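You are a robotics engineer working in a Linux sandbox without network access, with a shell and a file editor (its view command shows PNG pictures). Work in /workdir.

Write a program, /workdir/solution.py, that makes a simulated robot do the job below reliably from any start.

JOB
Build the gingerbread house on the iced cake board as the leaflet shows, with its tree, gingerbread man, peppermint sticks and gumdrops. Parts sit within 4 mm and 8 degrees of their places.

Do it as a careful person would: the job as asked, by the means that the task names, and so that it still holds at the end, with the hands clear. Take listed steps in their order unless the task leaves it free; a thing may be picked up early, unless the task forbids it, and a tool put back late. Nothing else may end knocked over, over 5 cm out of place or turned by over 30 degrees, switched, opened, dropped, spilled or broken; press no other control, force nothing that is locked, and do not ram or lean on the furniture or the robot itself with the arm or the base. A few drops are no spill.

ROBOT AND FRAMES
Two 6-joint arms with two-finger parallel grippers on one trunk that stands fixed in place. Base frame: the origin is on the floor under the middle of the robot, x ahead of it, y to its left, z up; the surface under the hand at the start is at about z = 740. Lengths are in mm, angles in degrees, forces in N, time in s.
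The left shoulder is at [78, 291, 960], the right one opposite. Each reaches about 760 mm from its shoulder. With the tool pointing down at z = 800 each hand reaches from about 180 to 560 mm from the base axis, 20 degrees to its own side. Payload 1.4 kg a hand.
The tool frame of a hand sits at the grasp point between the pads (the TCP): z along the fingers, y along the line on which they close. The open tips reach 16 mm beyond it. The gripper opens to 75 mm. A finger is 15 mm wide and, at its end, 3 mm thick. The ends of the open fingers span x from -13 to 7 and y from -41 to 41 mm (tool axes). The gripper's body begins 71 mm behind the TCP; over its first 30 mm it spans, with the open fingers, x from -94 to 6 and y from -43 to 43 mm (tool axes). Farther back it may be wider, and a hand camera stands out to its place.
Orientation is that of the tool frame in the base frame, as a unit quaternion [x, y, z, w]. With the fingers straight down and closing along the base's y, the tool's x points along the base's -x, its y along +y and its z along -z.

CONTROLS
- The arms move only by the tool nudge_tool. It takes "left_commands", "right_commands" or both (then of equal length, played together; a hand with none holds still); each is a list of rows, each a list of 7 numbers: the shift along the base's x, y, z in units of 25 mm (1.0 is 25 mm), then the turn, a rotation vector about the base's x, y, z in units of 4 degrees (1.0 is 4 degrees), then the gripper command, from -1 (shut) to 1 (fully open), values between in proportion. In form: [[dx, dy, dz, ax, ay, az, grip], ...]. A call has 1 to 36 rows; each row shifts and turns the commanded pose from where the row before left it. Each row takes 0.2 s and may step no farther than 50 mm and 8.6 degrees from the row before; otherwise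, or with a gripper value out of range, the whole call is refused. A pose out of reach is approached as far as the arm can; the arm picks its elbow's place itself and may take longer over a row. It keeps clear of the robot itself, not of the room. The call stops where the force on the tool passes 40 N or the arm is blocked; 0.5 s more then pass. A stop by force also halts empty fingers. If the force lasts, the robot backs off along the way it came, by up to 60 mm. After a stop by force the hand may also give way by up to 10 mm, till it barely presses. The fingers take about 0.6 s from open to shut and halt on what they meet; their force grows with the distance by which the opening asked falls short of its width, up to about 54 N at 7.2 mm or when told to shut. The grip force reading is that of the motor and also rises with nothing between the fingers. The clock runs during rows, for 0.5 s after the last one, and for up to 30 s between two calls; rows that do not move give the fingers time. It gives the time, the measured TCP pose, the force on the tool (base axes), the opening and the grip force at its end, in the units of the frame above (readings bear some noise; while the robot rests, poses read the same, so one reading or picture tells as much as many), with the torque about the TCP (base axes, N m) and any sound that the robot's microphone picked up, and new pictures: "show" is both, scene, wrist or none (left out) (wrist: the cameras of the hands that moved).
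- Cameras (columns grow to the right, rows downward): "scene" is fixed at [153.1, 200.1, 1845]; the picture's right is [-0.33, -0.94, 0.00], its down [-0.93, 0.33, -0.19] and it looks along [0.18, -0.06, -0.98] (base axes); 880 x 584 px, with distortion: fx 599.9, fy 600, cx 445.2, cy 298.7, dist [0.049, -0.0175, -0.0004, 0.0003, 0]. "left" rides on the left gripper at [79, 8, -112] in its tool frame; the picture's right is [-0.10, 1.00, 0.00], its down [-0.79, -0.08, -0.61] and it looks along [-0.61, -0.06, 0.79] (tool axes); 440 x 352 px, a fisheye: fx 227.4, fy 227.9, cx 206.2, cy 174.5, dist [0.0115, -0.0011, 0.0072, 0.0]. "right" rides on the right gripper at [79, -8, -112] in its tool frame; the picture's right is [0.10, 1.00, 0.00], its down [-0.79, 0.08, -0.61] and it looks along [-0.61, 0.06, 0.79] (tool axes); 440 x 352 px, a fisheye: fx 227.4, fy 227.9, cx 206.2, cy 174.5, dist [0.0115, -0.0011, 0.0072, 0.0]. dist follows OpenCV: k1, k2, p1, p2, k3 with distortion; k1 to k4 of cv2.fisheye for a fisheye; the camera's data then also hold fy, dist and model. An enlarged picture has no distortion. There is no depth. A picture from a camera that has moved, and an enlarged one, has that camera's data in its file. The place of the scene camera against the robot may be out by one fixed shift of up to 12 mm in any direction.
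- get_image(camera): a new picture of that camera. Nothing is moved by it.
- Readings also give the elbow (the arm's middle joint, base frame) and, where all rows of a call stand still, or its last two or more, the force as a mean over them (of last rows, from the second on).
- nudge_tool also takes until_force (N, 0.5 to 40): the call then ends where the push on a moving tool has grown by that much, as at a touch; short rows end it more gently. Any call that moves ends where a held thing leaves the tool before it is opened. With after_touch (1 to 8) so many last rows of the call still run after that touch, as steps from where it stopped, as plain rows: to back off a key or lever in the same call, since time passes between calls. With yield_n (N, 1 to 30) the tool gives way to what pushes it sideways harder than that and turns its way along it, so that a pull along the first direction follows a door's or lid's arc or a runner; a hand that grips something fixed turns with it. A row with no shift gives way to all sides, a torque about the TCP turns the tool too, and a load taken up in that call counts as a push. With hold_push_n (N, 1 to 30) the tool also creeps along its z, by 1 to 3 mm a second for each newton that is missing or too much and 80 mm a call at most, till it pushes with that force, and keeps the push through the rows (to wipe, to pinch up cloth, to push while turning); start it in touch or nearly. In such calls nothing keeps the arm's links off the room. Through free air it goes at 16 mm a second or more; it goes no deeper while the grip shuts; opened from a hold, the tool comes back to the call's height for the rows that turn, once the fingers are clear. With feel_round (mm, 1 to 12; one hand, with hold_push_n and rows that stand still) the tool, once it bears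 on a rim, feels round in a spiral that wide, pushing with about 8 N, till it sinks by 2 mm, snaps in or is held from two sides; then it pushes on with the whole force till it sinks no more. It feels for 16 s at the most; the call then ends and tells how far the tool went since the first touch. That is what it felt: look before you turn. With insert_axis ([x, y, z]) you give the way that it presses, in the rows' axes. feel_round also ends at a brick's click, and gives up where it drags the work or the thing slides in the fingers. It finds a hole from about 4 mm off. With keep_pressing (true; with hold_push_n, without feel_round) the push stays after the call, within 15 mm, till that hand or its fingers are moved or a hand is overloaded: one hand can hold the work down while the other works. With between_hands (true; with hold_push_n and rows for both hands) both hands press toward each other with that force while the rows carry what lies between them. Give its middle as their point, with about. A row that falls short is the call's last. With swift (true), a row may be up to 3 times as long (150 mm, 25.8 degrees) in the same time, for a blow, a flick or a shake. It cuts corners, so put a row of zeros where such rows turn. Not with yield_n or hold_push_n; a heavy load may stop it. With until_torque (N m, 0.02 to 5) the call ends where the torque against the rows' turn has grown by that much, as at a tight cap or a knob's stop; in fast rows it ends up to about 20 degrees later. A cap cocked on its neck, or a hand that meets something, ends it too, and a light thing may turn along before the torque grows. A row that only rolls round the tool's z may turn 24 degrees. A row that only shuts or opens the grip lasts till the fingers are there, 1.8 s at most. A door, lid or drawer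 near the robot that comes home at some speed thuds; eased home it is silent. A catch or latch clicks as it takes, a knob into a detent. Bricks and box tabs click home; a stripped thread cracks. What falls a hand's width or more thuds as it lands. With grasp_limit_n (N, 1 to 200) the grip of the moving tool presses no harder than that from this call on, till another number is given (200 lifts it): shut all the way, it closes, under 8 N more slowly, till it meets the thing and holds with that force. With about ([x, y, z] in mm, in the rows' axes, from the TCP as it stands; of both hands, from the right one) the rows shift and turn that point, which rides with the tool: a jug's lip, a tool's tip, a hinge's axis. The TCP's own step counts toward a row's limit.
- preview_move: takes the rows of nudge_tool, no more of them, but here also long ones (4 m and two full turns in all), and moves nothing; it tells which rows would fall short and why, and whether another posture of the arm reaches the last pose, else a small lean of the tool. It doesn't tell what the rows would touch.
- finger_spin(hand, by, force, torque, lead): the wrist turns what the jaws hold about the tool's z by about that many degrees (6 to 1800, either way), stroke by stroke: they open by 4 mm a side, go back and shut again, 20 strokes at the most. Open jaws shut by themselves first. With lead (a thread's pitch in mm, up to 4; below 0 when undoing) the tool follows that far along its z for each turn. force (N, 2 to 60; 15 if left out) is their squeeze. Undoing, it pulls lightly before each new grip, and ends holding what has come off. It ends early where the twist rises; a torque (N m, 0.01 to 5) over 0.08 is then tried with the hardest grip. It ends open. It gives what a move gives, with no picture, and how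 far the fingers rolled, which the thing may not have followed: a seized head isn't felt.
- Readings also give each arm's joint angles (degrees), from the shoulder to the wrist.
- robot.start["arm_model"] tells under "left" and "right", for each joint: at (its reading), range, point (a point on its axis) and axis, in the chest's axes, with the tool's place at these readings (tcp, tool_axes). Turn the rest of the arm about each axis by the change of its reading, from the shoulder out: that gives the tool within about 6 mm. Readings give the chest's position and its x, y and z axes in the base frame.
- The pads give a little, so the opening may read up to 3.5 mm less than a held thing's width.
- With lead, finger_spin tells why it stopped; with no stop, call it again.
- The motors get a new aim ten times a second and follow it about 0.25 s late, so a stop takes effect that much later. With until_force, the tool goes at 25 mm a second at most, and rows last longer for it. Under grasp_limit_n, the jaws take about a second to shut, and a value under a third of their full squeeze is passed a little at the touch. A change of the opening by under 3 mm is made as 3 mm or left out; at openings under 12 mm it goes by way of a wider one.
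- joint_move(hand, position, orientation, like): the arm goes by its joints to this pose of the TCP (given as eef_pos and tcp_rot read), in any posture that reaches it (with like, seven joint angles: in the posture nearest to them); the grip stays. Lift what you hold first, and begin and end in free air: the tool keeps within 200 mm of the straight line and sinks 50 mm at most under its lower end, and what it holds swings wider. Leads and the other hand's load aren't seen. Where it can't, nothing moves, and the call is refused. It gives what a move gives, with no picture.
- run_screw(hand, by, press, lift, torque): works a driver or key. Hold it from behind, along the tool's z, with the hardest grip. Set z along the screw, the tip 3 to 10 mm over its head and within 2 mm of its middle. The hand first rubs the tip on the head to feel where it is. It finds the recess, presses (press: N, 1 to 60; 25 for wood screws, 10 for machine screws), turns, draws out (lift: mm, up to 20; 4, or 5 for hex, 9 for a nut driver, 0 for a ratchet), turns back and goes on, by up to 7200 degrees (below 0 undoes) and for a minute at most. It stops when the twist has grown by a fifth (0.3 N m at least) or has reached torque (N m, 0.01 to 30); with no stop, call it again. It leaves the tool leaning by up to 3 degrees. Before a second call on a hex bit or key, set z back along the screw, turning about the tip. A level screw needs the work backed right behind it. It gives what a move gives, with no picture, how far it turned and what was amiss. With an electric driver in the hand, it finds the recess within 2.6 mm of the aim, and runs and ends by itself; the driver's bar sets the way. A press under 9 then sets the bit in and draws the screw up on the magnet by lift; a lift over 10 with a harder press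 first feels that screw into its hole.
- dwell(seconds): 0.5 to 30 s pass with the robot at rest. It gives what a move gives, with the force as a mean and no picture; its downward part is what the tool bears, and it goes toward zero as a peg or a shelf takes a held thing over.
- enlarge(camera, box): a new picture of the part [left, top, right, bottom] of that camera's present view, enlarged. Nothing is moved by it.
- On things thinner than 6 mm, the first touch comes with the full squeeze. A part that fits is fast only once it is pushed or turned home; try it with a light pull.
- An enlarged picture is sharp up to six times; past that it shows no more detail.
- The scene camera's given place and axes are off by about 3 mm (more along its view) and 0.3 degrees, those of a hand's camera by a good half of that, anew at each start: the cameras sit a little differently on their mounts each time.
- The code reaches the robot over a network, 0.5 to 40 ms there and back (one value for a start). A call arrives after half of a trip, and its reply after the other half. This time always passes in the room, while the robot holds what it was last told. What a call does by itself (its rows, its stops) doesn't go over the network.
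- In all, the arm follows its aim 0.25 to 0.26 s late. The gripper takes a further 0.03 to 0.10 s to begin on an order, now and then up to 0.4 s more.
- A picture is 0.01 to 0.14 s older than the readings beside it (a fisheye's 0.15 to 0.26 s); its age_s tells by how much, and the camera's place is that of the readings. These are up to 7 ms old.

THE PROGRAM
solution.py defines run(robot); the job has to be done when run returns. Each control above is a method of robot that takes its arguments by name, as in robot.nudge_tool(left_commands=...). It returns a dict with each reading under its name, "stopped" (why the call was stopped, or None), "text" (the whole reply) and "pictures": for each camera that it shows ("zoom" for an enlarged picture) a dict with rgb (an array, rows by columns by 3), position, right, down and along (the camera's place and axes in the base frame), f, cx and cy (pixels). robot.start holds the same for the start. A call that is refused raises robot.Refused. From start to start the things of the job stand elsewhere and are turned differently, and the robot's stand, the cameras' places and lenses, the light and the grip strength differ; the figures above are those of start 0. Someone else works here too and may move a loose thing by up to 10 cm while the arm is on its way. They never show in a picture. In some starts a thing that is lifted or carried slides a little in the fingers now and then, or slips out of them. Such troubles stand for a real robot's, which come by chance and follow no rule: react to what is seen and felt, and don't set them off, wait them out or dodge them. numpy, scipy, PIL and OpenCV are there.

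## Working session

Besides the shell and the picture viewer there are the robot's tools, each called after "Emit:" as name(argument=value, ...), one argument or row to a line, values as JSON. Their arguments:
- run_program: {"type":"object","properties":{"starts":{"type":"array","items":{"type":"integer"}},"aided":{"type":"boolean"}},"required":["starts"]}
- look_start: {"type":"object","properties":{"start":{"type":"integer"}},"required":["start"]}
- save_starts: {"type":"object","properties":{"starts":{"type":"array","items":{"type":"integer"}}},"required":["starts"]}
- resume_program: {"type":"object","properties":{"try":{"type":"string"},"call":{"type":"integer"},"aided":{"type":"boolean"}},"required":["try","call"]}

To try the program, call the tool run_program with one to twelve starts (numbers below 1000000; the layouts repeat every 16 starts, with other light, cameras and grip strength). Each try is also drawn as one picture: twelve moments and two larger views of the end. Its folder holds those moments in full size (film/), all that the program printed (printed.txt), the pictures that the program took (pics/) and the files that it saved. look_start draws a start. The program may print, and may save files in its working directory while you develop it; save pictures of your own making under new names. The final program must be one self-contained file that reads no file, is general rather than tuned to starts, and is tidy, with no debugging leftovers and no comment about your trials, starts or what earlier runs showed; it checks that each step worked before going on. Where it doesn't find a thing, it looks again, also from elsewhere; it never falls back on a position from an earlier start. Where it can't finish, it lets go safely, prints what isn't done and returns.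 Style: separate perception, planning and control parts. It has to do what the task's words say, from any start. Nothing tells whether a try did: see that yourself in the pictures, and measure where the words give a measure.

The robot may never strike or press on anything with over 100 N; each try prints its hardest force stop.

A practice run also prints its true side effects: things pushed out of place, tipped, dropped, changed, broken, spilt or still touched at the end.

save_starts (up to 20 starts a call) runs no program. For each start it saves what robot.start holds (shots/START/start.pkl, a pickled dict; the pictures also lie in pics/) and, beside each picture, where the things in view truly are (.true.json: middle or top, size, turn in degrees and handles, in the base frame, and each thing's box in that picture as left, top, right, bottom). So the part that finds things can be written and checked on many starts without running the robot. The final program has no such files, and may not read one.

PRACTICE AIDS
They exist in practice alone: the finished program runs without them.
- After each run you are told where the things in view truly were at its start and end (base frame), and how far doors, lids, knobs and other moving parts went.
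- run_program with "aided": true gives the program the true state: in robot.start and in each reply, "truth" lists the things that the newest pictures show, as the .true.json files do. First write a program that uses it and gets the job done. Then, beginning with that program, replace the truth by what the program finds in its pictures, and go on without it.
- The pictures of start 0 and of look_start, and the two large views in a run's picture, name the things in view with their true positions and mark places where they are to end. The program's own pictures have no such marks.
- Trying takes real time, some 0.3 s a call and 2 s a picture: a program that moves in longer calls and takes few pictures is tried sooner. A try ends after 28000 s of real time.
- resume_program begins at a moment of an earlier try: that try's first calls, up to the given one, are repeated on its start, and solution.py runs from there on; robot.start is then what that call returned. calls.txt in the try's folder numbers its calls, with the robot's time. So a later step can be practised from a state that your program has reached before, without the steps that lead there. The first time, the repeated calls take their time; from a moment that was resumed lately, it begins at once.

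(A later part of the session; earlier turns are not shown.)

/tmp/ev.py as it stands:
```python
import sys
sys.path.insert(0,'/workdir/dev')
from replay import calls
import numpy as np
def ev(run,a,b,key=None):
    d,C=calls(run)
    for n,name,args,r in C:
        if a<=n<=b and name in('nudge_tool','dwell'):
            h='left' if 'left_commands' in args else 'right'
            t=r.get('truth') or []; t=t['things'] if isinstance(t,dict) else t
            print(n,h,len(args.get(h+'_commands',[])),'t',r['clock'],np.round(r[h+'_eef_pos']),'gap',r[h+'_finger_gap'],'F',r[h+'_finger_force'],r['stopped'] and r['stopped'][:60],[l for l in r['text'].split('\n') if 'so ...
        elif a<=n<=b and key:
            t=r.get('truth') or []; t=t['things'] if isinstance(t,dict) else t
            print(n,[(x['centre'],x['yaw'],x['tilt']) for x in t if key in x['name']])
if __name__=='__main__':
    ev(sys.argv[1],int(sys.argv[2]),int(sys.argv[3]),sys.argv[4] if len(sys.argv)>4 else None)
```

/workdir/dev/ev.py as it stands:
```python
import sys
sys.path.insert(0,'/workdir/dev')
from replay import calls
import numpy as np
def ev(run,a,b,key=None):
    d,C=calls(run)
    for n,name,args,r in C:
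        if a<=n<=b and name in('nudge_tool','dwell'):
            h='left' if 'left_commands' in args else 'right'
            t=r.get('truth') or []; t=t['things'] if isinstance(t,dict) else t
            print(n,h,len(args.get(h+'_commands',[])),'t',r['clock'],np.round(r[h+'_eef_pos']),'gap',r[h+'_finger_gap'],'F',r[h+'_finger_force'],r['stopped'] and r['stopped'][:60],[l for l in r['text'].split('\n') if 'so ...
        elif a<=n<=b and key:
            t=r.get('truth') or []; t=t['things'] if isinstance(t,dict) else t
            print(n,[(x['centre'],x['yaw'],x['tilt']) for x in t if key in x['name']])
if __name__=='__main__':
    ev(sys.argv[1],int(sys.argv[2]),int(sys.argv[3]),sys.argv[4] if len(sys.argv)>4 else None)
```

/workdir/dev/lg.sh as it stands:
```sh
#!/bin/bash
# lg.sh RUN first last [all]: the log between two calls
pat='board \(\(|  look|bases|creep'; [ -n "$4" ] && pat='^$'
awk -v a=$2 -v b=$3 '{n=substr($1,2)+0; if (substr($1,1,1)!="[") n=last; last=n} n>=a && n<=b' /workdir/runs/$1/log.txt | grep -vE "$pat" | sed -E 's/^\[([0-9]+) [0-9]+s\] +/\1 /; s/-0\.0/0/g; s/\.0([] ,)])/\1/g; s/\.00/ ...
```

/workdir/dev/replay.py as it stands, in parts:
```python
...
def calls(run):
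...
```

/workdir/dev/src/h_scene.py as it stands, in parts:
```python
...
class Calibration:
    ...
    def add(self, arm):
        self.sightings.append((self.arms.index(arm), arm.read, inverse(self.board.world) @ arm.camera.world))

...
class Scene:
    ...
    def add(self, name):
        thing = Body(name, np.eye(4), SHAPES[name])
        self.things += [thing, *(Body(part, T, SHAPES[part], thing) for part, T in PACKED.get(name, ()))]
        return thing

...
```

```bash
cd /workdir/dev; cat src/j_plan.py
```

```text
from i_space import *

# ======================================================================================
# Planning: which hand takes a part, and how
# ======================================================================================

DOWN = turn(Y, 180)
PAD_DEPTH = 7.0
# Where the middle of the pads may lie on a part: (x, z) in its frame, and the same mirrored.
GRIP_SPOTS = {"wall": [(0, 42), (20, 42), (0, 51)], "window gable": [(0, 84), (24, 70)], "doorway gable": [(0, 82), (24, 68)],
              "door": [], "man": [(0, 34), (0, 44)], "lower tree half": [(0, 31), (12, 43), (11, 63)],
              "upper tree half": [(14, 43), (18, 41), (13, 64)], "roof": [(0, 16)], "chimney": [(0, 39)], "stick": [(0, 48)],
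              **dict.fromkeys(GUMDROPS, [(0, 13.5)])}
# Grips from edge to edge: their height and span. The thin door breaks if it is taken by its faces.
EDGE_GRIPS = {"door": (32, 29.8), "lower tree half": (61.5, 35.2), "upper tree half": (61.5, 35.2)}
# How far over its axis a lying part is taken, so that the fingertips have room.
LYING_LIFT = {"stick": 5.0, "chimney": 0.0, **dict.fromkeys(GUMDROPS, 3.0)}
LIFT_OUT = 32.0
# By how much the fingers are opened beyond a part's width.
PICK_MARGINS, PLACE_MARGIN = (20.0, 10.0), 9.5
LEAST_CLEARANCE = 1.0
# A transfer that costs more than this is at the edge of the arm's range; one that cannot be made counts as so much.
STRAINED, IMPOSSIBLE, RELAY = 5.6, 40.0, 1.0
# The ways in which the board may be drawn into better reach: x, y and turn.
BOARD_SHIFTS = [(*(42 * turn(Z, way)[:2, 0]), yaw) for way in (180, 155, 205, 120, 240) for yaw in (0, 12, -12, 24, -24)]


class Grasp:
    """The tool's pose in a part's frame, with the width between the fingers and how awkward it is."""

    def __init__(self, x, z, yaw, tilt, width, cost=0.0):
        self.local = shift(x, 0, z) @ turn(Z, yaw) @ turn(Y, tilt) @ DOWN @ shift(z=-PAD_DEPTH)
        self.width, self.cost = width, cost + (tilt / 35) ** 2 + (x / 30) ** 2


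@lru_cache(maxsize=None)
def grasps(name, lying=False):
    tilts = range(-60, 61, 5)
    if name == "board":
        return [Grasp(HOUSE[0] + WALL_SPACING / 2, 11.5, yaw, tilt, 21) for yaw, tilt in product((90, 270), tilts)]
    spots = sorted({(side * x, z) for x, z in GRIP_SPOTS[name] for side in (1, -1)})
    if lying:
        spots = [(-LYING_LIFT[name], z) for _, z in spots]
    if name in COOKIES:
        widths = {0: COOKIE, 180: COOKIE}
    elif name == "chimney":
        widths = {0: 30, 90: 36, 180: 30, 270: 36}
    else:
        widths = dict.fromkeys(range(0, 360, 180 if lying else 15), 10 if name == "stick" else 19.5)
    # A roof that is pinched along the ridge has its slots too close together.
    costs = {yaw: 2 * np.cos(np.radians(yaw)) ** 2 * (name == "roof") for yaw in widths}
    found = [Grasp(x, z, yaw, tilt, widths[yaw], costs[yaw]) for (x, z), yaw, tilt in product(spots, widths, tilts)]
    if name in EDGE_GRIPS:
        found += [Grasp(0, EDGE_GRIPS[name][0], yaw, tilt, EDGE_GRIPS[name][1], 2.5) for yaw, tilt in product((90, 270), tilts)]
    points = surface(SHAPES[name], 4.0)[0]
    return [g for g in found if apply(inverse(g.local), points)[:, 2].min() > -54]


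def strain(arm, poses):
    """How hard tool poses are on an arm: small well inside its range, infinite outside."""
    postures = arm.linkage.posture(poses)
    low, high = arm.limits.T
    room = np.minimum(postures - low, high - postures) - LIMIT_MARGIN
    with np.errstate(invalid="ignore", over="ignore"):
        return np.where(np.all(room > 0, axis=-1), 2 * np.exp(-room / np.radians([8, 8, 12, 2, 8, 8])).sum(axis=-1), np.inf)


def raised(T, heights, direction):
    """One or many poses, moved by each of the heights; the heights run along a new first axis."""
    moved = np.array([T] * len(heights))
    moved[..., :3, 3] += np.multiply.outer(heights, np.broadcast_to(direction, T[..., :3, 3].shape))
    return moved


def way_out(part, T):
    """The direction in which the tool, at one or many poses, lifts a part; a gumdrop may stand close under the mount."""
    if part.parent:
        return part.upright
    return -T[..., :3, 2] if part.name in GUMDROPS and not part.lies else Z


class Transfer:
    """A way to move one part: the arm, the grasp, the part's lean as it is taken, and its place on the step's site."""

    def __init__(self, part, step, arm, grasp, lean, place, cost=0.0):
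        self.part, self.step, self.arm, self.grasp, self.lean, self.place, self.cost = part, step, arm, grasp, lean, place, cost
        self.margin, self.last, self.back = PICK_MARGINS[0], self, None

    def pick_pose(self, height=0.0):
        T = self.part.world @ turn(X, self.lean) @ self.grasp.local
        return shift(*(height * way_out(self.part, T))) @ T

    @property
    def way_out(self):
        return way_out(self.part, self.pick_pose())


def reachable_transfers(arms, part, step, site):
    """All transfers that the arms can reach with the step's site at that pose, the easiest first."""
    options = grasps(part.name, part.lies)
    G, own = np.array([g.local for g in options]), np.array([g.cost for g in options])
    leans = (0, -3, 3, -6, 6, -9, 9, -11, 11) if part.name in COOKIES else (0,)
    found, poses = [], [part.world @ turn(X, lean) @ G for lean in leans]
    for arm in arms:
        picks = np.array([strain(arm, raised(T, (0, LIFT_OUT), way_out(part, T))).max(axis=0) + (lean / 6) ** 2
                          for lean, T in zip(leans, poses)])
        for place in step.places:
            T = site @ place
            costs = own + picks.min(axis=0) + strain(arm, raised(T @ G, (0, step.entry + 14), T[:3, 2])).max(axis=0)
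            found += [Transfer(part, step, arm, options[i], leans[picks[:, i].argmin()], place, costs[i]) for i in np.nonzero(costs < 99)[0]]
    return sorted(found, key=lambda transfer: transfer.cost)


def hidden_share(scene, transfer):
    """How much of a part is hidden from the camera of the hand that comes for it: by the mount, or by the chimney's cap."""
    part = transfer.part
    eyes = (raised(transfer.pick_pose(), (0, 45, 100), transfer.way_out) @ transfer.arm.camera.local)[:, None, :3, 3]
    rays = np.linspace(eyes, apply(part.world, part.corners()), 30)
    aslant = np.degrees(np.arccos(unit(eyes - apply(part.world, part.corners()[-1] * Z)) @ part.upright))
    capped = np.clip((22 - aslant) / 10, 0, 1).max() * (part.name == "chimney")
    return max(np.mean(off_mount(apply(inverse(scene.mount.world), rays)).min(axis=0) < 4), 0.6 * capped)


def plan_transfer(scene, part, step):
    """The transfer that is easiest on the arm and leaves the hand most room; None if there is none."""
    spaces = {arm: Space(scene, arm, without=[part], other_postures=[]) for arm in scene.arms}

    def crowding(arm, poses, gap):
        room = spaces[arm].clearance(arm.linkage.posture(poses), gap).min()
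        return 4 * np.exp(-(room - LEAST_CLEARANCE) / 3) if room > LEAST_CLEARANCE else np.inf

    picks, best, tried, site = {}, None, 0, (step.site or scene.board).world
    for transfer in reachable_transfers(scene.arms, part, step, site):
        if best and (transfer.cost > best.cost or tried > 150):
            break
        arm, grasp, T = transfer.arm, transfer.grasp, site @ transfer.place
        if (part, arm, grasp) in scene.failed:
            continue
        if (arm, grasp) not in picks:
            way, unseen = raised(transfer.pick_pose(), (3, 18, LIFT_OUT), transfer.way_out), 8 * hidden_share(scene, transfer)
            picks[arm, grasp] = min((crowding(arm, way, grasp.width + margin) + 1.5 * i + unseen, margin)
                                    for i, margin in enumerate(PICK_MARGINS))
        cost, transfer.margin = picks[arm, grasp]
        if np.isfinite(cost):
            transfer.cost += cost + crowding(arm, raised(T @ grasp.local, (3, 15, 35), T[:3, 2]), grasp.width + PLACE_MARGIN)
            tried += 1
            if transfer.cost < (best.cost if best else np.inf):
                best = transfer
    return best


def parking(scene, part, site, place):
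    """The step of putting a part down in a rack or holder, or on the table."""
    if site in (None, scene.ground):
        return Step(part.name, place, ((5, 0),), drop=7.0, site=scene.ground)
    return Step(part.name, place, ((9, 1) if part.name in COOKIES else (12, 0),), site=site)


def table_places(scene, part):
    """Steps that put a part down at clear spots of the table, those nearest to the robot's middle first."""
    others, spots = Space(scene, scene.arms[0], without=[part]).tree, []
    radius = max(np.linalg.norm(SHAPES[part.name].triangles[..., :2], axis=-1).max() + 15, 50)
    for spot in sorted(product(range(250, 451, 20), range(-420, 421, 20)), key=np.linalg.norm):
        apart = all(np.linalg.norm(np.subtract(spot, other)) > 90 for other in spots)
        if apart and scene.on_table(spot) and others.query((*spot, TABLE_Z))[0] > radius:
            spots.append(spot)
    return [parking(scene, part, None, shift(*spot, TABLE_Z)) for spot in spots[:8]]


def free_places(scene, part):
    """Where a part can be put down, to be taken up again in another way."""
    if part.name in STANDING:
        return table_places(scene, part)[:4]
    racks = dict.fromkeys([part.parent, *scene.named("wide rack")] if part.name in COOKIES else [])
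    slots = [(rack, slot) for rack in racks for _, slot in PACKED.get(rack.name, ())]
    return [parking(scene, part, rack, slot) for rack, slot in slots
            if all(b.parent is not rack or gap_between(b.local, slot)[0] > 20 for b in scene.things)]


def ways_back(scene, transfer):
    """Transfers for a held part that does not go into its place: back to where it was, or else on to the table."""
    part, arm, grasp = transfer.part, transfer.arm, transfer.grasp
    ways = [Transfer(part, stop, arm, grasp, 0, place, strain(arm, place @ grasp.local))
            for stop in table_places(scene, part) for place in stop.places]
    easiest = sorted((way for way in ways if way.cost < IMPOSSIBLE), key=lambda way: way.cost)[:3]
    return [transfer.back, *easiest] if transfer.back else easiest


def plan_part(scene, part, step):
    """The best transfer of a part to its place, or else to where it can be taken up again and then brought there."""
    best = plan_transfer(scene, part, step)
    for stop in free_places(scene, part) if not best or best.cost > STRAINED + RELAY else ():
        first = plan_transfer(scene, part, stop)
        if first:
            with scene.supposing(part, stop.site, first.place):
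                first.last = plan_transfer(scene, part, step)
            first.cost = max(first.cost, first.last.cost, STRAINED - RELAY) + RELAY if first.last else np.inf
            best = first if first.cost < (best.cost if best else np.inf) else best
    return best


def plan_group(scene, steps, taken=()):
    """Transfers for as many of the steps as can be done, in the best order and with the best choice of parts."""
    plans = [[]]
    for step in steps:
        for part in scene.loose(step.name):
            first = None if part in taken else plan_part(scene, part, step)
            if first:
                with scene.supposing(part, scene.board, first.last.place):
                    plans.append([first, *plan_group(scene, [s for s in steps if s is not step], (*taken, part))])
    return min(plans, key=lambda plan: (-len(plan), sum(transfer.cost for transfer in plan)))


def rehearse(scene, groups, most=np.inf):
    """How far the transfers of the whole job go beyond what is easy on the arms; it gives up beyond most."""
    excess = 0.0
    with ExitStack() as supposed:
        for steps in groups:
            plan = plan_group(scene, steps)
            excess += sum(max(transfer.cost - STRAINED + 1, 0) ** 2 for transfer in plan) + IMPOSSIBLE * (len(steps) - len(plan))
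            if excess > most:
                break
            for transfer in plan:
                supposed.enter_context(scene.supposing(transfer.part, scene.board, transfer.last.place))
    return excess


def plan_board_shift(scene, groups):
    """A transfer that draws the board a little way to where the job is easier; None if it stands well enough."""
    board, best, least = scene.board, None, rehearse(scene, groups) - 2
    others = np.vstack([apply(b.world, surface(b.mesh, 4.0)[0]) for b in scene.things if b is not board])
    log("rehearsed", least + 2)
    for x, y, yaw in BOARD_SHIFTS:
        place = inverse(board.world) @ shift(x, y) @ board.world @ turn(Z, yaw)
        passed = np.vstack([apply(inverse(board.world @ blend(np.eye(4), place, share)), others) for share in (0.3, 0.6, 1)])
        clear = np.all(np.any(np.abs(passed[:, :2]) > BOARD_HALF - 2, axis=1))
        transfer = plan_transfer(scene, board, Step("board", place)) if least > 0 and clear else None
        if transfer:
            with scene.supposing(board, None, board.world @ place):
                excess = rehearse(scene, groups, least)
            log("  shifted", x, y, yaw, transfer.cost, excess)
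            if excess < least:
                best, least = transfer, excess - 0.5
    return best
```

```bash
cd /workdir/dev; for r in 64 70; do echo == $r; ./py ev.py 048_start$r 84 160 board | awk '!s[$2$3$4$5]++ && !/ t / || (/ t / && $3>11)' | cut -c1-170 | head -16; done; grep -h "drawn\|held thing left" ../runs/04[0-8]*/log.txt | cut -c1-120 | head -30
```

```text
== 64
85 [([421.0, 13.0, 752.0], 173.0, 0)]
92 left 16 t 202.2 [379.   8. 778.] gap 4.8 F 0.0 stopped in row 16 (left hand): the held thing left the tool; []
96 left 12 t 239.8 [408.   7. 870.] gap 40.8 F 0.1 None []
97 [([398.0, 13.0, 752.0], 173.0, 0)]
108 left 16 t 255.4 [351.   5. 772.] gap 20.8 F 5.5 None []
117 [([368.0, 11.0, 752.0], 173.0, 0)]
119 left 18 t 271.0 [416. 243. 905.] gap 24.5 F 0.0 None []
137 left 19 t 292.1 [350. -12. 843.] gap 5.2 F 14.6 None []
138 right 18 t 297.2 [ 170. -125.  945.] gap 75.0 F 0.0 None []
== 70
85 [([571.0, 59.0, 752.0], -87.0, 0)]
92 left 20 t 201.6 [557.  40. 778.] gap 11.5 F 0.0 stopped in row 13 (left hand): the held thing left the tool; []
96 left 12 t 239.2 [567.  39. 868.] gap 40.8 F 0.0 None []
97 [([562.0, 57.0, 752.0], -88.0, 0)]
108 left 20 t 255.7 [530.  36. 779.] gap 4.8 F 0.0 stopped in row 20 (left hand): the held thing left the tool; []
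112 left 13 t 293.6 [557.  40. 868.] gap 41.2 F 0.0 None []
113 [([546.0, 56.0, 752.0], -88.0, 0)]
123 left 19 t 308.4 [533.  10. 775.] gap 17.2 F 3.7 stopped in row 18 (left hand): the held thing left the tool; []
128 left 28 t 322.0 [453. 294. 906.] gap 25.2 F 0.1 None []
129 [([538.0, 31.0, 752.0], -87.0, 0)]
146 left 27 t 347.9 [562.  37. 841.] gap 4.0 F 15.3 None []
147 right 24 t 353.9 [ 543. -134.  905.] gap 75.0 F 0.2 None []
158 left 30 t 374.9 [456. 294. 848.] gap 4.0 F 15.2 None []
159 right 22 t 380.2 [ 320.  165. 1008.] gap 75.0 F 0.2 None []
[390 500s] INTERRUPTED left stopped in row 3 (left hand): the held thing left the tool; the commanded pose is now the me
<run_path>.Stopped: stopped in row 3 (left hand): the held thing left the tool; the commanded pose is now the measured o
[92 202s] INTERRUPTED left stopped in row 16 (left hand): the held thing left the tool; the commanded pose is now the me
[92 202s] TROUBLE Stopped stopped in row 16 (left hand): the held thing left the tool; the commanded pose is now the mea
[117 264s]   drawn [374.5 18.3] 174.12
[92 214s] INTERRUPTED left stopped in row 16 (left hand): the held thing left the tool; the commanded pose is now the me
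[92 214s] TROUBLE Stopped stopped in row 16 (left hand): the held thing left the tool; the commanded pose is now the mea
[92 202s] INTERRUPTED left stopped in row 13 (left hand): the held thing left the tool; the commanded pose is now the me
[92 202s] TROUBLE Stopped stopped in row 13 (left hand): the held thing left the tool; the commanded pose is now the mea
[108 256s] INTERRUPTED left stopped in row 20 (left hand): the held thing left the tool; the commanded pose is now the m
[108 256s] TROUBLE Stopped stopped in row 20 (left hand): the held thing left the tool; the commanded pose is now the me
[123 308s] INTERRUPTED left stopped in row 18 (left hand): the held thing left the tool; the commanded pose is now the m
[123 308s] TROUBLE Stopped stopped in row 18 (left hand): the held thing left the tool; the commanded pose is now the me
[124 310s] INTERRUPTED left stopped in row 2 (left hand): the held thing left the tool; the commanded pose is now the me
[100 212s]   drawn [401.8 -6.1] 90.64
[100 207s]   drawn [477.8 -9.2] -88.79
```

```bash
cd /workdir/dev; cat src/b_kit.py | sed -n 1,172p | grep -n -i -E "board|bead|icing|HOUSE|WALL_SP" | cut -c1-220; for r in 64 65 68 69 70 72 75 76 78 79; do echo -n "$r: "; grep -m1 rehearsed ../runs/048_start$r/log.txt; done
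```

```text
7:TABLE, ICING, BLUE, BROWN, TEAL, RED, GREEN, YELLOW, ORANGE, WOOD, CANDY, SNOW, HAND, PIPING, UNSURE = range(15)
19:BOARD_HALF, BOARD_THICKNESS = np.array([135.0, 105.0]), 10.0
22:# Places on the board, from the middle of its top; the house's front faces -y.
23:HOUSE = np.array([-28.65, 22.35])
24:WALL_SPACING, GABLE_SPACING = 86.7, 96.4
28:BEAD_HEIGHT = 8.5
36:def bead(x, y, length, yaw):
37:    section = mirrored([(3.5, 0), (3.5, 3.5), (2.05, 6.75), (0, BEAD_HEIGHT)])
41:def board_pieces():
42:    """The icing on the board, piece by piece, and last the board itself."""
43:    pair, beads = (-7, 7), []
44:    for x in HOUSE[0] + np.array([-0.5, 0.5]) * WALL_SPACING:
45:        beads += [(x + s, HOUSE[1], 80, 90) for s in pair] + [(x, HOUSE[1] + s, 9.9, 0) for s in (-66.5, 66.5)]
47:    beads += [(x + s, y, 25.8, 90) for s in pair] + [(x, y - 19.1, 9.9, 0)]
49:    beads += [(x, y + s, 28, 0) for s in pair] + [(x + s, y, 9.9, 90) for s in (-21.1, 21.1)]
51:    beads += [(x + a, y + s, 17, 0) for a in (-16.7, 16.7) for s in pair] + [(x + s, y, 9.9, 90) for s in (-31.2, 31.2)]
53:    pieces = [bead(*b) for b in beads] + [socket.moved(shift(*place)) for place in SOCKETS]
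58:    return pieces + [prism(corners, -BOARD_THICKNESS, 0, ICING)]
119:                   "wide rack": rack(69.8), "narrow rack": rack(35.7), "board": joined(board_pieces()),
120:                   "icing": joined(board_pieces()[:-1])})
143:    """One part to set, with its equivalent poses on the board, or on another site.
150:    def __init__(self, name, place, catches=((BEAD_HEIGHT, 1),), bases=(), drop=2.5, site=None):
153:        self.places = [place @ turn(Z, yaw) for yaw in range(0, 360, 20 if any_way_round else 360 if name == "board" else 180)]
158:    house, slope = shift(*HOUSE), np.degrees(np.arctan2(*((GABLE_EAVES - GABLE_PEAK) * (1, -1))[::-1]))
159:    ridge, gables = house @ shift(z=GABLE_PEAK[1]), ("window gable", "doorway gable")
160:    return [[Step("wall", house @ shift(x=s * WALL_SPACING / 2) @ turn(Z, 90)) for s in (-1, 1)],
162:            *([Step(name, house @ shift(y=s * GABLE_SPACING / 2), ((62, 1), (30.5, 0)), ("wall",))]
64: [78 145s] rehearsed 15.97
65: [78 147s] rehearsed 0.00
68: [77 154s] rehearsed 8.74
69: [87 200s] rehearsed 1.78
70: [78 144s] rehearsed 41.44
72: [78 144s] rehearsed 1.44
75: [78 149s] rehearsed 3.02
76: [78 144s] rehearsed 3.10
78: [78 149s] rehearsed 0.00
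79: [78 148s] rehearsed 0.00
```

```bash
cd /workdir/dev; grep -n -E "PLAN|TROUBLE|RESYNC|JAM|gripped|SET" ../runs/048_start68/log.txt | cut -d: -f2- | grep -A14 "lower tree" | cut -c1-170 | head -50; ./py - <<'E'
from replay import *
d,C=calls('048_start68')
last=None
for n,name,args,r in C:
    t=r.get('truth') or []; t=t['things'] if isinstance(t,dict) else t
    for x in t:
        if 'tree' in x['name']:
            k=(x['name'],tuple(sorted(x.keys())))
            if last is None: last=set()
            if k not in last: print(n,x); last.add(k)
    for l in r.get('text','').split('\n'):
        if any(w in l for w in('sound','heard','crack','snap')): print(n,l)
E
```

```text
[613 949s] PLAN lower tree half left 0.10 0 20.00 [-0.0 0.0 -1.0 0.0 -0.0 38.0] 
[625 965s]   gripped 4.50 14.20
[671 1016s]   SET lower tree half [-0.5 1.3 1.1 1.0 0.8 -0.7] (166,0.89) TRUE ([-0.7 0.8 0.0],1,0)
[672 1018s] PLAN chimney right 0.20 0 20.00 [-0.0 -0.1 -1.0 0.0 0.6 46.0] 
[684 1037s]   gripped 34.50 5.40
[695 1069s] RESYNC left [2.0 -0.5 0.5 0.5 1.3 0.5]
[729 1096s]   SET chimney [0.3 -1.3 -0.5 3.1 -0.3 -0.7] (78,0.80) TRUE ([-2.9 -0.5 0.7],0,0)
[730 1098s] PLAN man left 1.80 0 20.00 [-0.3 0.0 -1.0 1.8 -0.0 50.8] 
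[741 1118s]   gripped 3.90 15.60
[789 1176s]   SET man [-0.0 0.3 0.5 -1.5 -0.5 -0.9] (59,0.79) TRUE ([-2.7 1.8 0.2],1,0)
[790 1178s] PLAN upper tree half left 0.90 0 20.00 [-0.0 0.0 -1.0 -18.0 -0.0 48.0] 
[802 1198s]   gripped 4.20 16.40
[875 1268s]   SET upper tree half [-1.3 0.7 0.7 -0.5 -0.2 -0.7] (57,0.76) TRUE ([-0.8 -0.7 0.0],1,0)
[876 1270s] PLAN yellow gumdrop left 3.10 0 20.00 [-0.3 -0.1 -0.9 2.3 0.6 20.1] 
[881 1290s] TROUBLE Lost lost sight of the yellow gumdrop
[886 1300s] PLAN yellow gumdrop right 5.70 0 10.00 [-0.2 -0.2 -0.9 1.7 1.7 20.1] 
[900 1329s]   gripped 19.20 6.30
0 {'name': 'tree half', 'centre': [400.0, 388.0, 789.0], 'size': [62.0, 6.0, 82.0], 'yaw': -93.0, 'tilt': 0, 'foot_top_z': [748.0, 830.0]}
```

```bash
cd /workdir/dev; W=200 ./lg.sh 048_start68 790 876; ./py ev.py 048_start68 802 876 | cut -c1-100 | awk '{print $1,$3,$6,$7,$8,$9,$10,$11,$12,$13,$14}' | paste - - | head -50; tail -30 ../runs/048_start68/printed.txt; tail -18 ../runs/048_start68/log.txt
```

```text
790 STATE 790 cpu 1374.50
790 PLAN upper tree half left 0.90 0 20 [0 0 -1 -18 0 48] 
796 hover 10 [0 -1.2 -1.1] [0 -0.1 -0.1]
801 down [1 -0.9 -0.4] 26.10 0
802 gripped 4.20 16.40
808 lifted 4.20 16
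809 in hand (61,0.59) [1 -0.2 -0.3 0.4 -0.4 -0.4]
816 hover 93 [92.8 92.7 92.9 92.8] off [0.5 0.1] place [0 0.9 92.8 -0.6 0 0] TRUE ([-0.8 -0.7 0],1,0) astray ([0.5 1])
821 moved 86.50 True [86.5 86.4 86.8 86.7] off [0.8 0.5] place [-0.1 0.8 86.6 -1.1 -0.3 0.1] TRUE ([-0.8 -0.7 0],1,0) astray ([0.7 1.3])
827 moved 77 True [76 75.9 77.1 77] off [0.1 0.6] place [0.7 0.9 76.5 -1 -1 -0.1] TRUE ([-0.8 -0.7 0],1,0) astray ([0.7 1.5])
837 moved 52.70 True [51.9 51.8 52.8 52.7] off [0.5 1.7] place [0.3 0 52.3 -1.1 -0.9 0] TRUE ([-0.8 -0.7 0],1,0) astray ([0.8 1.7])
841 moved 45.20 True [45.8 45.6 46.7 46.5] off [0.2 1.5] place [0.5 0.5 46.1 -1.2 -0.8 0.2] TRUE ([-0.8 -0.7 0],1,0) astray ([0.7 1.9])
847 moved 35.70 True [33.7 33.6 35.1 35] off [0.7 0.9] place [1.3 1.2 34.4 -0.9 -1.4 0.1] TRUE ([-0.8 -0.7 0],1,0) astray ([0.6 2])
861 moved -1 False [0 -0.1 0.9 0.8] off [1.4 1.2] place [-1.4 -1 0.4 -1.2 -0.8 -0.3] TRUE ([-0.8 -0.7 0],1,0) astray ([0.2 1.8])
875 SET upper tree half [-1.3 0.7 0.7 -0.5 -0.2 -0.7] (57,0.76) TRUE ([-0.8 -0.7 0],1,0)
876 STATE 876 cpu 1392.35
876 PLAN yellow gumdrop left 3.10 0 20 [-0.3 -0.1 -0.9 2.3 0.6 20.1] 
802 3 [455. 406. 794.] gap 4.2 F 16.4 None []	803 2 [455. 406. 799.] gap 4.2 F 16.1 None []
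804 1 [455. 407. 803.] gap 4.2 F 16.5 None []	805 1 [455. 407. 806.] gap 4.2 F 16.6 None []
806 1 [454. 406. 807.] gap 4.2 F 16.3 None []	807 1 [455. 407. 809.] gap 4.2 F 16.0 None []
808 6 [454. 405. 825.] gap 4.2 F 16.0 None []	810 35 [386. 70. 912.] gap 4.2 F 16.4 None []
811 29 [211. 46. 981.] gap 45.6 F 0.1 None []	814 10 [387. 73. 891.] gap 4.2 F 16.0 None []
817 1 [387. 73. 889.] gap 4.2 F 17.0 None []	818 1 [387. 72. 887.] gap 4.2 F 16.4 None []
819 1 [387. 73. 884.] gap 4.2 F 16.7 None []	822 1 [387. 73. 882.] gap 4.2 F 16.3 None []
823 1 [388. 74. 878.] gap 4.2 F 16.6 None []	824 1 [388. 74. 876.] gap 4.2 F 16.6 None []
825 1 [387. 73. 874.] gap 4.2 F 16.8 None []	828 1 [387. 73. 871.] gap 4.2 F 16.2 None []
829 1 [387. 73. 868.] gap 4.2 F 16.6 None []	830 1 [387. 73. 865.] gap 4.2 F 16.7 None []
831 1 [387. 73. 862.] gap 4.2 F 16.4 None []	832 1 [388. 73. 859.] gap 4.2 F 16.3 None []
833 1 [387. 73. 856.] gap 4.2 F 16.2 None []	834 1 [387. 72. 853.] gap 4.2 F 16.2 None []
835 1 [387. 72. 850.] gap 4.2 F 16.5 None []	838 1 [386. 73. 847.] gap 4.2 F 17.0 None []
839 1 [386. 72. 844.] gap 4.2 F 16.2 None []	842 1 [386. 73. 841.] gap 4.2 F 16.5 None []
843 1 [386. 73. 837.] gap 4.2 F 17.0 None []	844 1 [385. 73. 835.] gap 4.2 F 15.9 None []
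845 1 [386. 72. 833.] gap 4.2 F 16.5 None []	848 1 [384. 72. 829.] gap 4.2 F 16.2 None []
849 1 [385. 72. 826.] gap 4.2 F 16.8 None []	850 1 [386. 71. 824.] gap 4.2 F 15.9 None []
851 1 [385. 71. 820.] gap 4.2 F 16.7 None []	852 1 [385. 71. 817.] gap 4.2 F 16.5 None []
853 1 [386. 71. 815.] gap 4.2 F 16.3 None []	854 1 [386. 71. 811.] gap 4.2 F 16.7 None []
855 1 [386. 72. 808.] gap 4.2 F 16.3 None []	856 1 [386. 71. 805.] gap 4.2 F 16.8 None []
857 1 [386. 70. 802.] gap 4.2 F 16.6 None []	858 1 [386. 71. 800.] gap 4.2 F 15.9 None []
859 1 [387. 72. 800.] gap 4.2 F 16.3 None []	862 2 [387. 72. 801.] gap 4.2 F 16.6 None []
863 2 [387. 72. 801.] gap 12.0 F 0.1 None []	864 2 [387. 71. 801.] gap 15.0 F 0.1 None []
865 1 [388. 70. 806.] gap 15.0 F 0.0 None []	866 1 [387. 71. 810.] gap 15.0 F 0.0 None []
867 1 [387. 71. 812.] gap 15.0 F 0.0 None []	868 1 [388. 71. 815.] gap 15.0 F 0.0 None []
869 1 [387. 72. 818.] gap 15.0 F 0.1 None []	870 1 [387. 71. 821.] gap 15.0 F 0.0 None []
871 1 [387. 71. 825.] gap 15.0 F 0.0 None []	872 1 [387. 72. 826.] gap 15.0 F 0.0 None []
873 6 [387. 71. 848.] gap 15.0 F 0.1 None []	876 0 [211. 46. 980.] gap 45.6 F 0.0 None []
The house is built.
[1172 1658s]   SET stick [-1.3 0.5 -0.1 0.8 -0.9 -0.1] (40,0.80) TRUE ([2.1 0.4 0.0],-19,0)
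[1174 1670s] DONE () 
    wall: ([1.9 1.8 0.0],0,0)
    wall: ([-0.9 -1.6 0.0],0,0)
    door: ([0.1 1.4 0.0],1,0)
    window gable: ([2.8 -0.5 -0.5],1,0)
    doorway gable: ([2.7 -0.6 -0.5],0,0)
    roof: ([4.1 0.1 0.9],0,38)
    roof: ([0.2 -2.1 -2.5],0,38)
    lower tree half: ([-0.7 0.8 0.0],1,0)
    chimney: ([-3.1 -2.5 0.7],0,0)
    man: ([-2.7 1.8 0.2],1,0)
    upper tree half: ([-0.8 -0.7 0.0],1,0)
    yellow gumdrop: ([13.7 -28.4 -0.5],22,0)
    green gumdrop: ([0.9 2.8 -0.5],22,0)
    red gumdrop: ([-0.4 0.3 -0.5],-19,0)
    stick: ([0.0 1.4 0.0],30,0)
    stick: ([2.1 0.4 0.0],-19,0)
```

View /workdir/runs/048_start68/film.png

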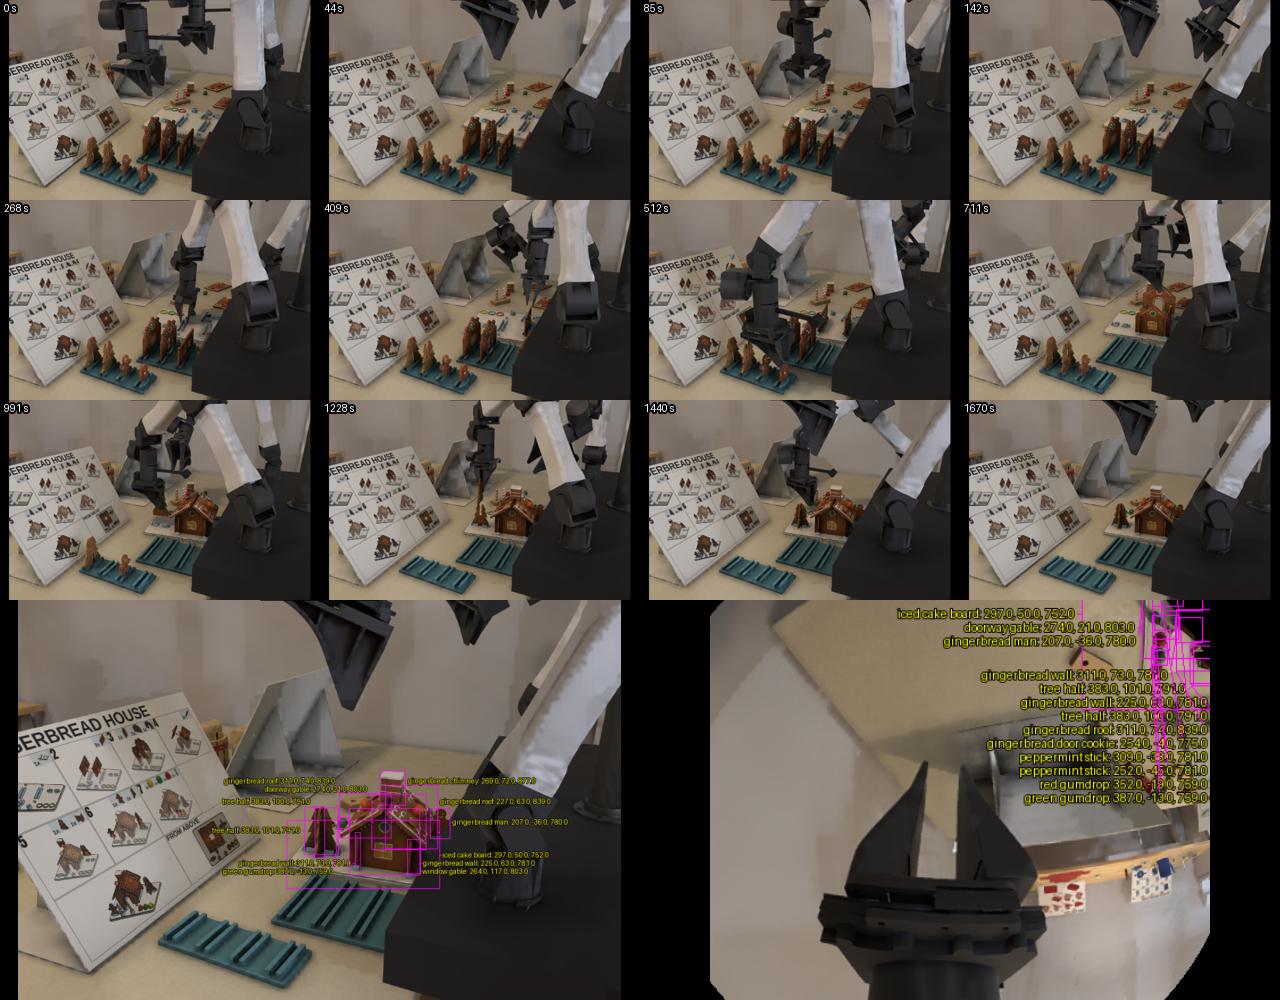

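```bash
cd /workdir/dev; grep -h "gripped" ../runs/048*/log.txt | awk '$4<8 {print int($5+0.5)}' | sort -n | uniq -c; for r in ../runs/04[0-8]*; do [ -f $r/log.txt ] && grep -A14 "PLAN upper tree" $r/log.txt | grep -E "PLAN upper|gripped|  down" | cut -d']' -f2- | tr '\n' ' ' | cut -c1-170 | sed "s|^|$(basename $r) |" && echo; done | grep PLAN
```

```text
      1 9
      1 10
      1 11
      4 12
     12 13
      8 14
      7 15
     19 16
     11 17
      3 18
      1 23
      3 24
      1 25
      1 33
      1 34
      3 37
      1 42
048_start65  PLAN upper tree half left 0.90 0 20.00 [-0.0 0.0 -1.0 -18.0 -0.0 48.0]     down [0.3 -0.5 -0.9] 26.40 0.10    gripped 4.40 12.60 
048_start68  PLAN upper tree half left 0.90 0 20.00 [-0.0 0.0 -1.0 -18.0 -0.0 48.0]     down [1.0 -0.9 -0.4] 26.10 0.00    gripped 4.20 16.40 
048_start69  PLAN upper tree half left 2.60 0 20.00 [-0.6 0.0 -0.8 22.5 -0.0 46.4]     down [-0.1 -0.7 -1.0] 25.50 0.00    gripped 4.10 10.00 
048_start70  PLAN upper tree half left 5.60 0 20.00 [0.0 0.5 -0.9 -0.0 -3.5 67.6] RELAY    down [0.2 -0.6 0.8] 55.00 0.10    gripped 34.00 5.40  PLAN upper tree half right 4.10 0 20.
048_start72  PLAN upper tree half left 2.90 0 20.00 [-0.6 0.0 -0.8 22.5 -0.0 46.4]     down [0.7 -0.3 -0.1] 26.60 0.10    gripped 4.50 16.40 
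048_start75  PLAN upper tree half left 1.10 0 20.00 [-0.0 0.0 -1.0 -18.0 -0.0 48.0]     down [0.6 -0.1 -0.2] 25.80 0.00    gripped 3.90 12.40 
048_start78  PLAN upper tree half left 3.40 0 20.00 [-0.6 0.0 -0.8 22.5 -0.0 46.4]     down [0.3 0.0 -0.8] 26.50 0.00    gripped 4.40 15.50 
048_start79  PLAN upper tree half left 4.30 0 20.00 [-0.6 0.0 -0.8 22.5 -0.0 46.4]     down [0.1 -0.0 -0.5] 25.70 0.20    gripped 4.40 13.00 
```

```bash
cd /workdir/dev; for r in ../runs/048*; do awk -v r=$(basename $r) '/PLAN/{p=$4" "$5" "$6; g=$0} /gripped/{ if ($4<8 && ($5>19||$5<11)) print r,$1,p,$4,$5}' $r/log.txt; done; ./py - <<'E'
from replay import *
d,C=calls('048_start68')
for n,name,args,r in C:
    if n in (625,802): print(n,args,r['text'][:1200])
for n,name,args,r in C:
    if name=='nudge_tool' and (625<=n<=672 or 802<=n<=876): print(n,r['left_finger_force'],r['left_wrist_force'],end='; ')
E
```

```text
048_start65 [1077 stick right 2.20 7.60 24.30
048_start65 [1132 stick right 1.90 7.00 24.20
048_start69 [738 upper tree half 4.10 10.00
048_start69 [1011 stick right 0.50 5.50 42.20
048_start72 [1156 stick right 0.30 5.90 36.90
048_start72 [1213 stick right 0.50 7.70 23.70
048_start75 [1021 stick right 0.40 7.60 24.50
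048_start76 [2044 stick right 1.00 6.50 37.20
048_start76 [2107 stick right 1.20 6.50 34.40
048_start76 [2171 stick right 1.30 6.80 33.20
048_start76 [2225 stick right 1.40 7.30 9.10
048_start76 [2285 stick right 1.40 6.80 22.50
048_start78 [1232 stick right 1.80 6.00 36.60
625 {'left_commands': [[0.0, 0.0, 0.0, 0.0, 0.0, 0.0, -1.0], [0.0, 0.0, 0.0, 0.0, 0.0, 0.0, -1.0], [0.0, 0.0, 0.0, 0.0, 0.0, 0.0, -1.0]], 'grasp_limit_n': 14} clock: 964.9
left_eef_pos: [400.2, 391.4, 785.2]
left_tcp_rot: [-0.686, 0.727, 0.022, 0.034]
left_wrist_force: [0.7, 0.1, 1.3]
left_mean force: [-0.71, -0.27, 0.91]
left_ft_torque: [0.01, 0.02, 0.0]
left_finger_gap: 4.5
left_finger_force: 14.2
left_joint angles: [-19.8, 31.8, 0.0, 110.1, 35.5, 93.9, 66.8]
left_elbow: [210.0, 354.1, 1184.1]
right_eef_pos: [187.6, 80.2, 890.7]
right_tcp_rot: [-0.466, 0.832, -0.243, 0.178]
right_wrist_force: [0.6, 1.4, 0.8]
right_mean force: [0.12, 1.73, -0.12]
right_ft_torque: [0.02, -0.01, 0.05]
right_finger_gap: 28.5
right_finger_force: 0.0
right_joint angles: [82.2, 51.1, 0.0, 57.9, 82.4, 123.5, 27.1]
right_elbow: [91.0, -75.9, 1125.9]
left joints allow a turn about the tool's z of: [190.0, -50.0]
chest position: [-0.1, -0.3, 959.9]
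chest axes: [[1.0, 0.0, 0.0], [0.0, 1.0, 0.0], [0.0, 0.0, 1.0]]
802 {'left_commands': [[0.0, 0.0, 0.0, 0.0, 0.0, 0.0, -1.0], [0.0, 0.0, 0.0, 0.0, 0.0, 0.0, -1.0], [0.0, 0.0, 0.0, 0.0, 0.0, 0.0, -1.0]], 'grasp_limit_n': 14} clock: 1198.2
left_eef_pos: [454.6, 406.3, 793.7]
left_tcp_rot: [-0.685, 0.727, 0.02, 0.031]
left_wrist_force: [-1.6, -1.0, 0.3]
left_mean force: [-1.49, -0.18, 0.82]
left_ft_torque: [-0.01, -0.01, 0.04]
left_finger_gap: 4.2
left_finger_force: 16.4
left_joint angles: [-19.4, 41.2, 0.0, 91.5, 44.9, 93.5, 67.1]
left_elbow: [243.0, 363.9, 1158.8]
right_eef_pos: [271.6, -196.2, 883.7]
right_tcp_rot: [-0.515, 0.718, 0.455, 0.11]
right_wrist_force: [-0.2, -0.8, 0.2]
right_mean force: [-0.16, -0.01, 0.19]
right_ft_torque: [0.05, -0.06, 0.04]
right_finger_gap: 45.6
right_finger_force: 0.0
right_joint angles: [0.9, 19.3, 0.0, 117.9, 70.7, 39.6, -83.7]
right_elbow: [167.1, -297.8, 1209.1]
left joints allow a turn about the tool's z of: [190.0, -50.0]
chest position: [-0.1, -0.3, 959.9]
chest axes: [[1.0, 0.0, 0.0], [0.0, 1.0, 0.0], [0.0, 0.0, 1.0]]
625 14.2 [0.7, 0.1, 1.3]; 626 14.2 [1.8, 1.4, -1.0]; 627 15.1 [-0.1, -0.5, -1.3]; 628 14.9 [1.6, 0.5, -0.9]; 629 14.4 [0.8, -0.3, -2.3]; 630 14.5 [1.7, 1.3, -0.1]; 631 14.9 [0.5, 1.2, -1.4]; 633 14.8 [1.1, 0.5, -1.4]; 634 14.7 [0.1, 1.0, 0.8]; 635 14.7 [0.0, 0.3, -0.6]; 638 14.7 [-0.1, 0.6, 0.8]; 641 14.6 [1.3, 1.2, 1.2]; 642 14.6 [0.7, 1.0, 1.1]; 643 14.8 [-0.3, 1.2, 1.2]; 646 15.0 [-0.1, 0.7, 1.2]; 647 14.4 [0.0, -0.4, 0.1]; 648 14.7 [-0.3, 0.5, 0.6]; 649 14.9 [-0.6, 0.9, 1.0]; 652 14.4 [0.7, 0.3, 5.0]; 653 14.7 [0.3, 0.5, 9.0]; 656 15.0 [-1.0, -0.2, 1.0]; 657 0.0 [1.0, -0.5, 0.3]; 660 0.0 [0.4, -0.1, -0.1]; 661 0.0 [2.1, -0.9, -0.8]; 662 0.1 [2.1, -1.4, -0.6]; 663 0.0 [1.2, -1.3, -0.2]; 664 0.1 [0.3, -0.2, -1.3]; 665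 0.1 [-0.1, -1.0, -1.1]; 666 0.1 [2.0, -1.9, -0.8]; 667 0.0 [0.8, -0.4, -1.4]; 668 0.0 [0.9, 0.8, -1.7]; 669 0.0 [-0.1, -0.1, -1.0]; 802 16.4 [-1.6, -1.0, 0.3]; 803 16.1 [0.1, -0.8, -0.9]; 804 16.5 [0.2, 0.4, -0.5]; 805 16.6 [1.0, 1.0, -2.6]; 806 16.3 [0.1, 0.6, -1.2]; 807 16.0 [-0.4, 0.3, -0.1]; 808 16.0 [1.2, 0.0, -1.9]; 810 16.4 [0.7, 0.8, 0.9]; 811 16.5 [-0.5, 1.0, 1.5]; 814 16.0 [0.9, -0.2, 0.2]; 817 17.0 [0.5, -0.1, 0.8]; 818 16.4 [0.8, -0.7, 0.8]; 819 16.7 [0.2, 0.7, 0.6]; 822 16.3 [0.3, 0.6, 1.8]; 823 16.6 [-1.5, 0.4, -0.1]; 824 16.6 [0.0, 0.3, 0.7]; 825 16.8 [-0.3, -0.4, 1.0]; 828 16.2 [0.0, 0.5, 0.7]; 829 16.6 [-0.1, 0.2, 1.2]; 830 16.7 [0.2, 0.1, 1.2]; 831 16.4 [0.8, 0.7, 0.8]; 832 16.3 [-0.6, -0.2, 1.4]; 833 16.2 [0.6, -0.1, 1.6]; 834 16.2 [0.2, 0.6, 1.3]; 835 16.5 [0.1, 0.5, 0.2]; 838 17.0 [0.5, -0.5, 0.7]; 839 16.2 [-0.8, 0.4, 1.4]; 842 16.5 [-0.3, 0.3, 0.2]; 843 17.0 [-1.7, 1.7, 0.0]; 844 15.9 [-0.9, 0.4, 0.6]; 845 16.5 [0.0, 1.4, 0.5]; 848 16.2 [1.5, -0.3, 0.2]; 849 16.8 [-0.4, 0.6, 1.3]; 850 15.9 [-0.1, 1.0, 0.8]; 851 16.7 [-0.8, -0.2, 0.2]; 852 16.5 [0.4, 0.4, 1.3]; 853 16.3 [0.2, 1.1, 0.5]; 854 16.7 [0.3, 0.1, 1.0]; 855 16.3 [0.0, 0.0, 0.7]; 856 16.8 [-1.4, 1.9, 1.0]; 857 16.6 [-0.2, 0.1, 0.0]; 858 15.9 [-1.5, -0.1, 4.1]; 859 16.3 [-1.5, -0.1, 8.8]; 862 16.6 [-0.1, -0.2, 2.0]; 863 0.1 [0.9, -1.1, -0.3]; 864 0.1 [-0.6, 0.3, 0.1]; 865 0.0 [0.9, -0.4, -0.1]; 866 0.0 [0.1, 0.1, -1.6]; 867 0.0 [0.4, -0.4, -1.7]; 868 0.0 [0.4, 0.1, -1.4]; 869 0.1 [0.4, -0.5, -0.8]; 870 0.0 [0.9, -0.2, -1.4]; 871 0.0 [0.2, -0.5, -1.7]; 872 0.0 [0.4, -1.1, -1.7]; 873 0.1 [2.7, -2.6, -0.1]; 
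```

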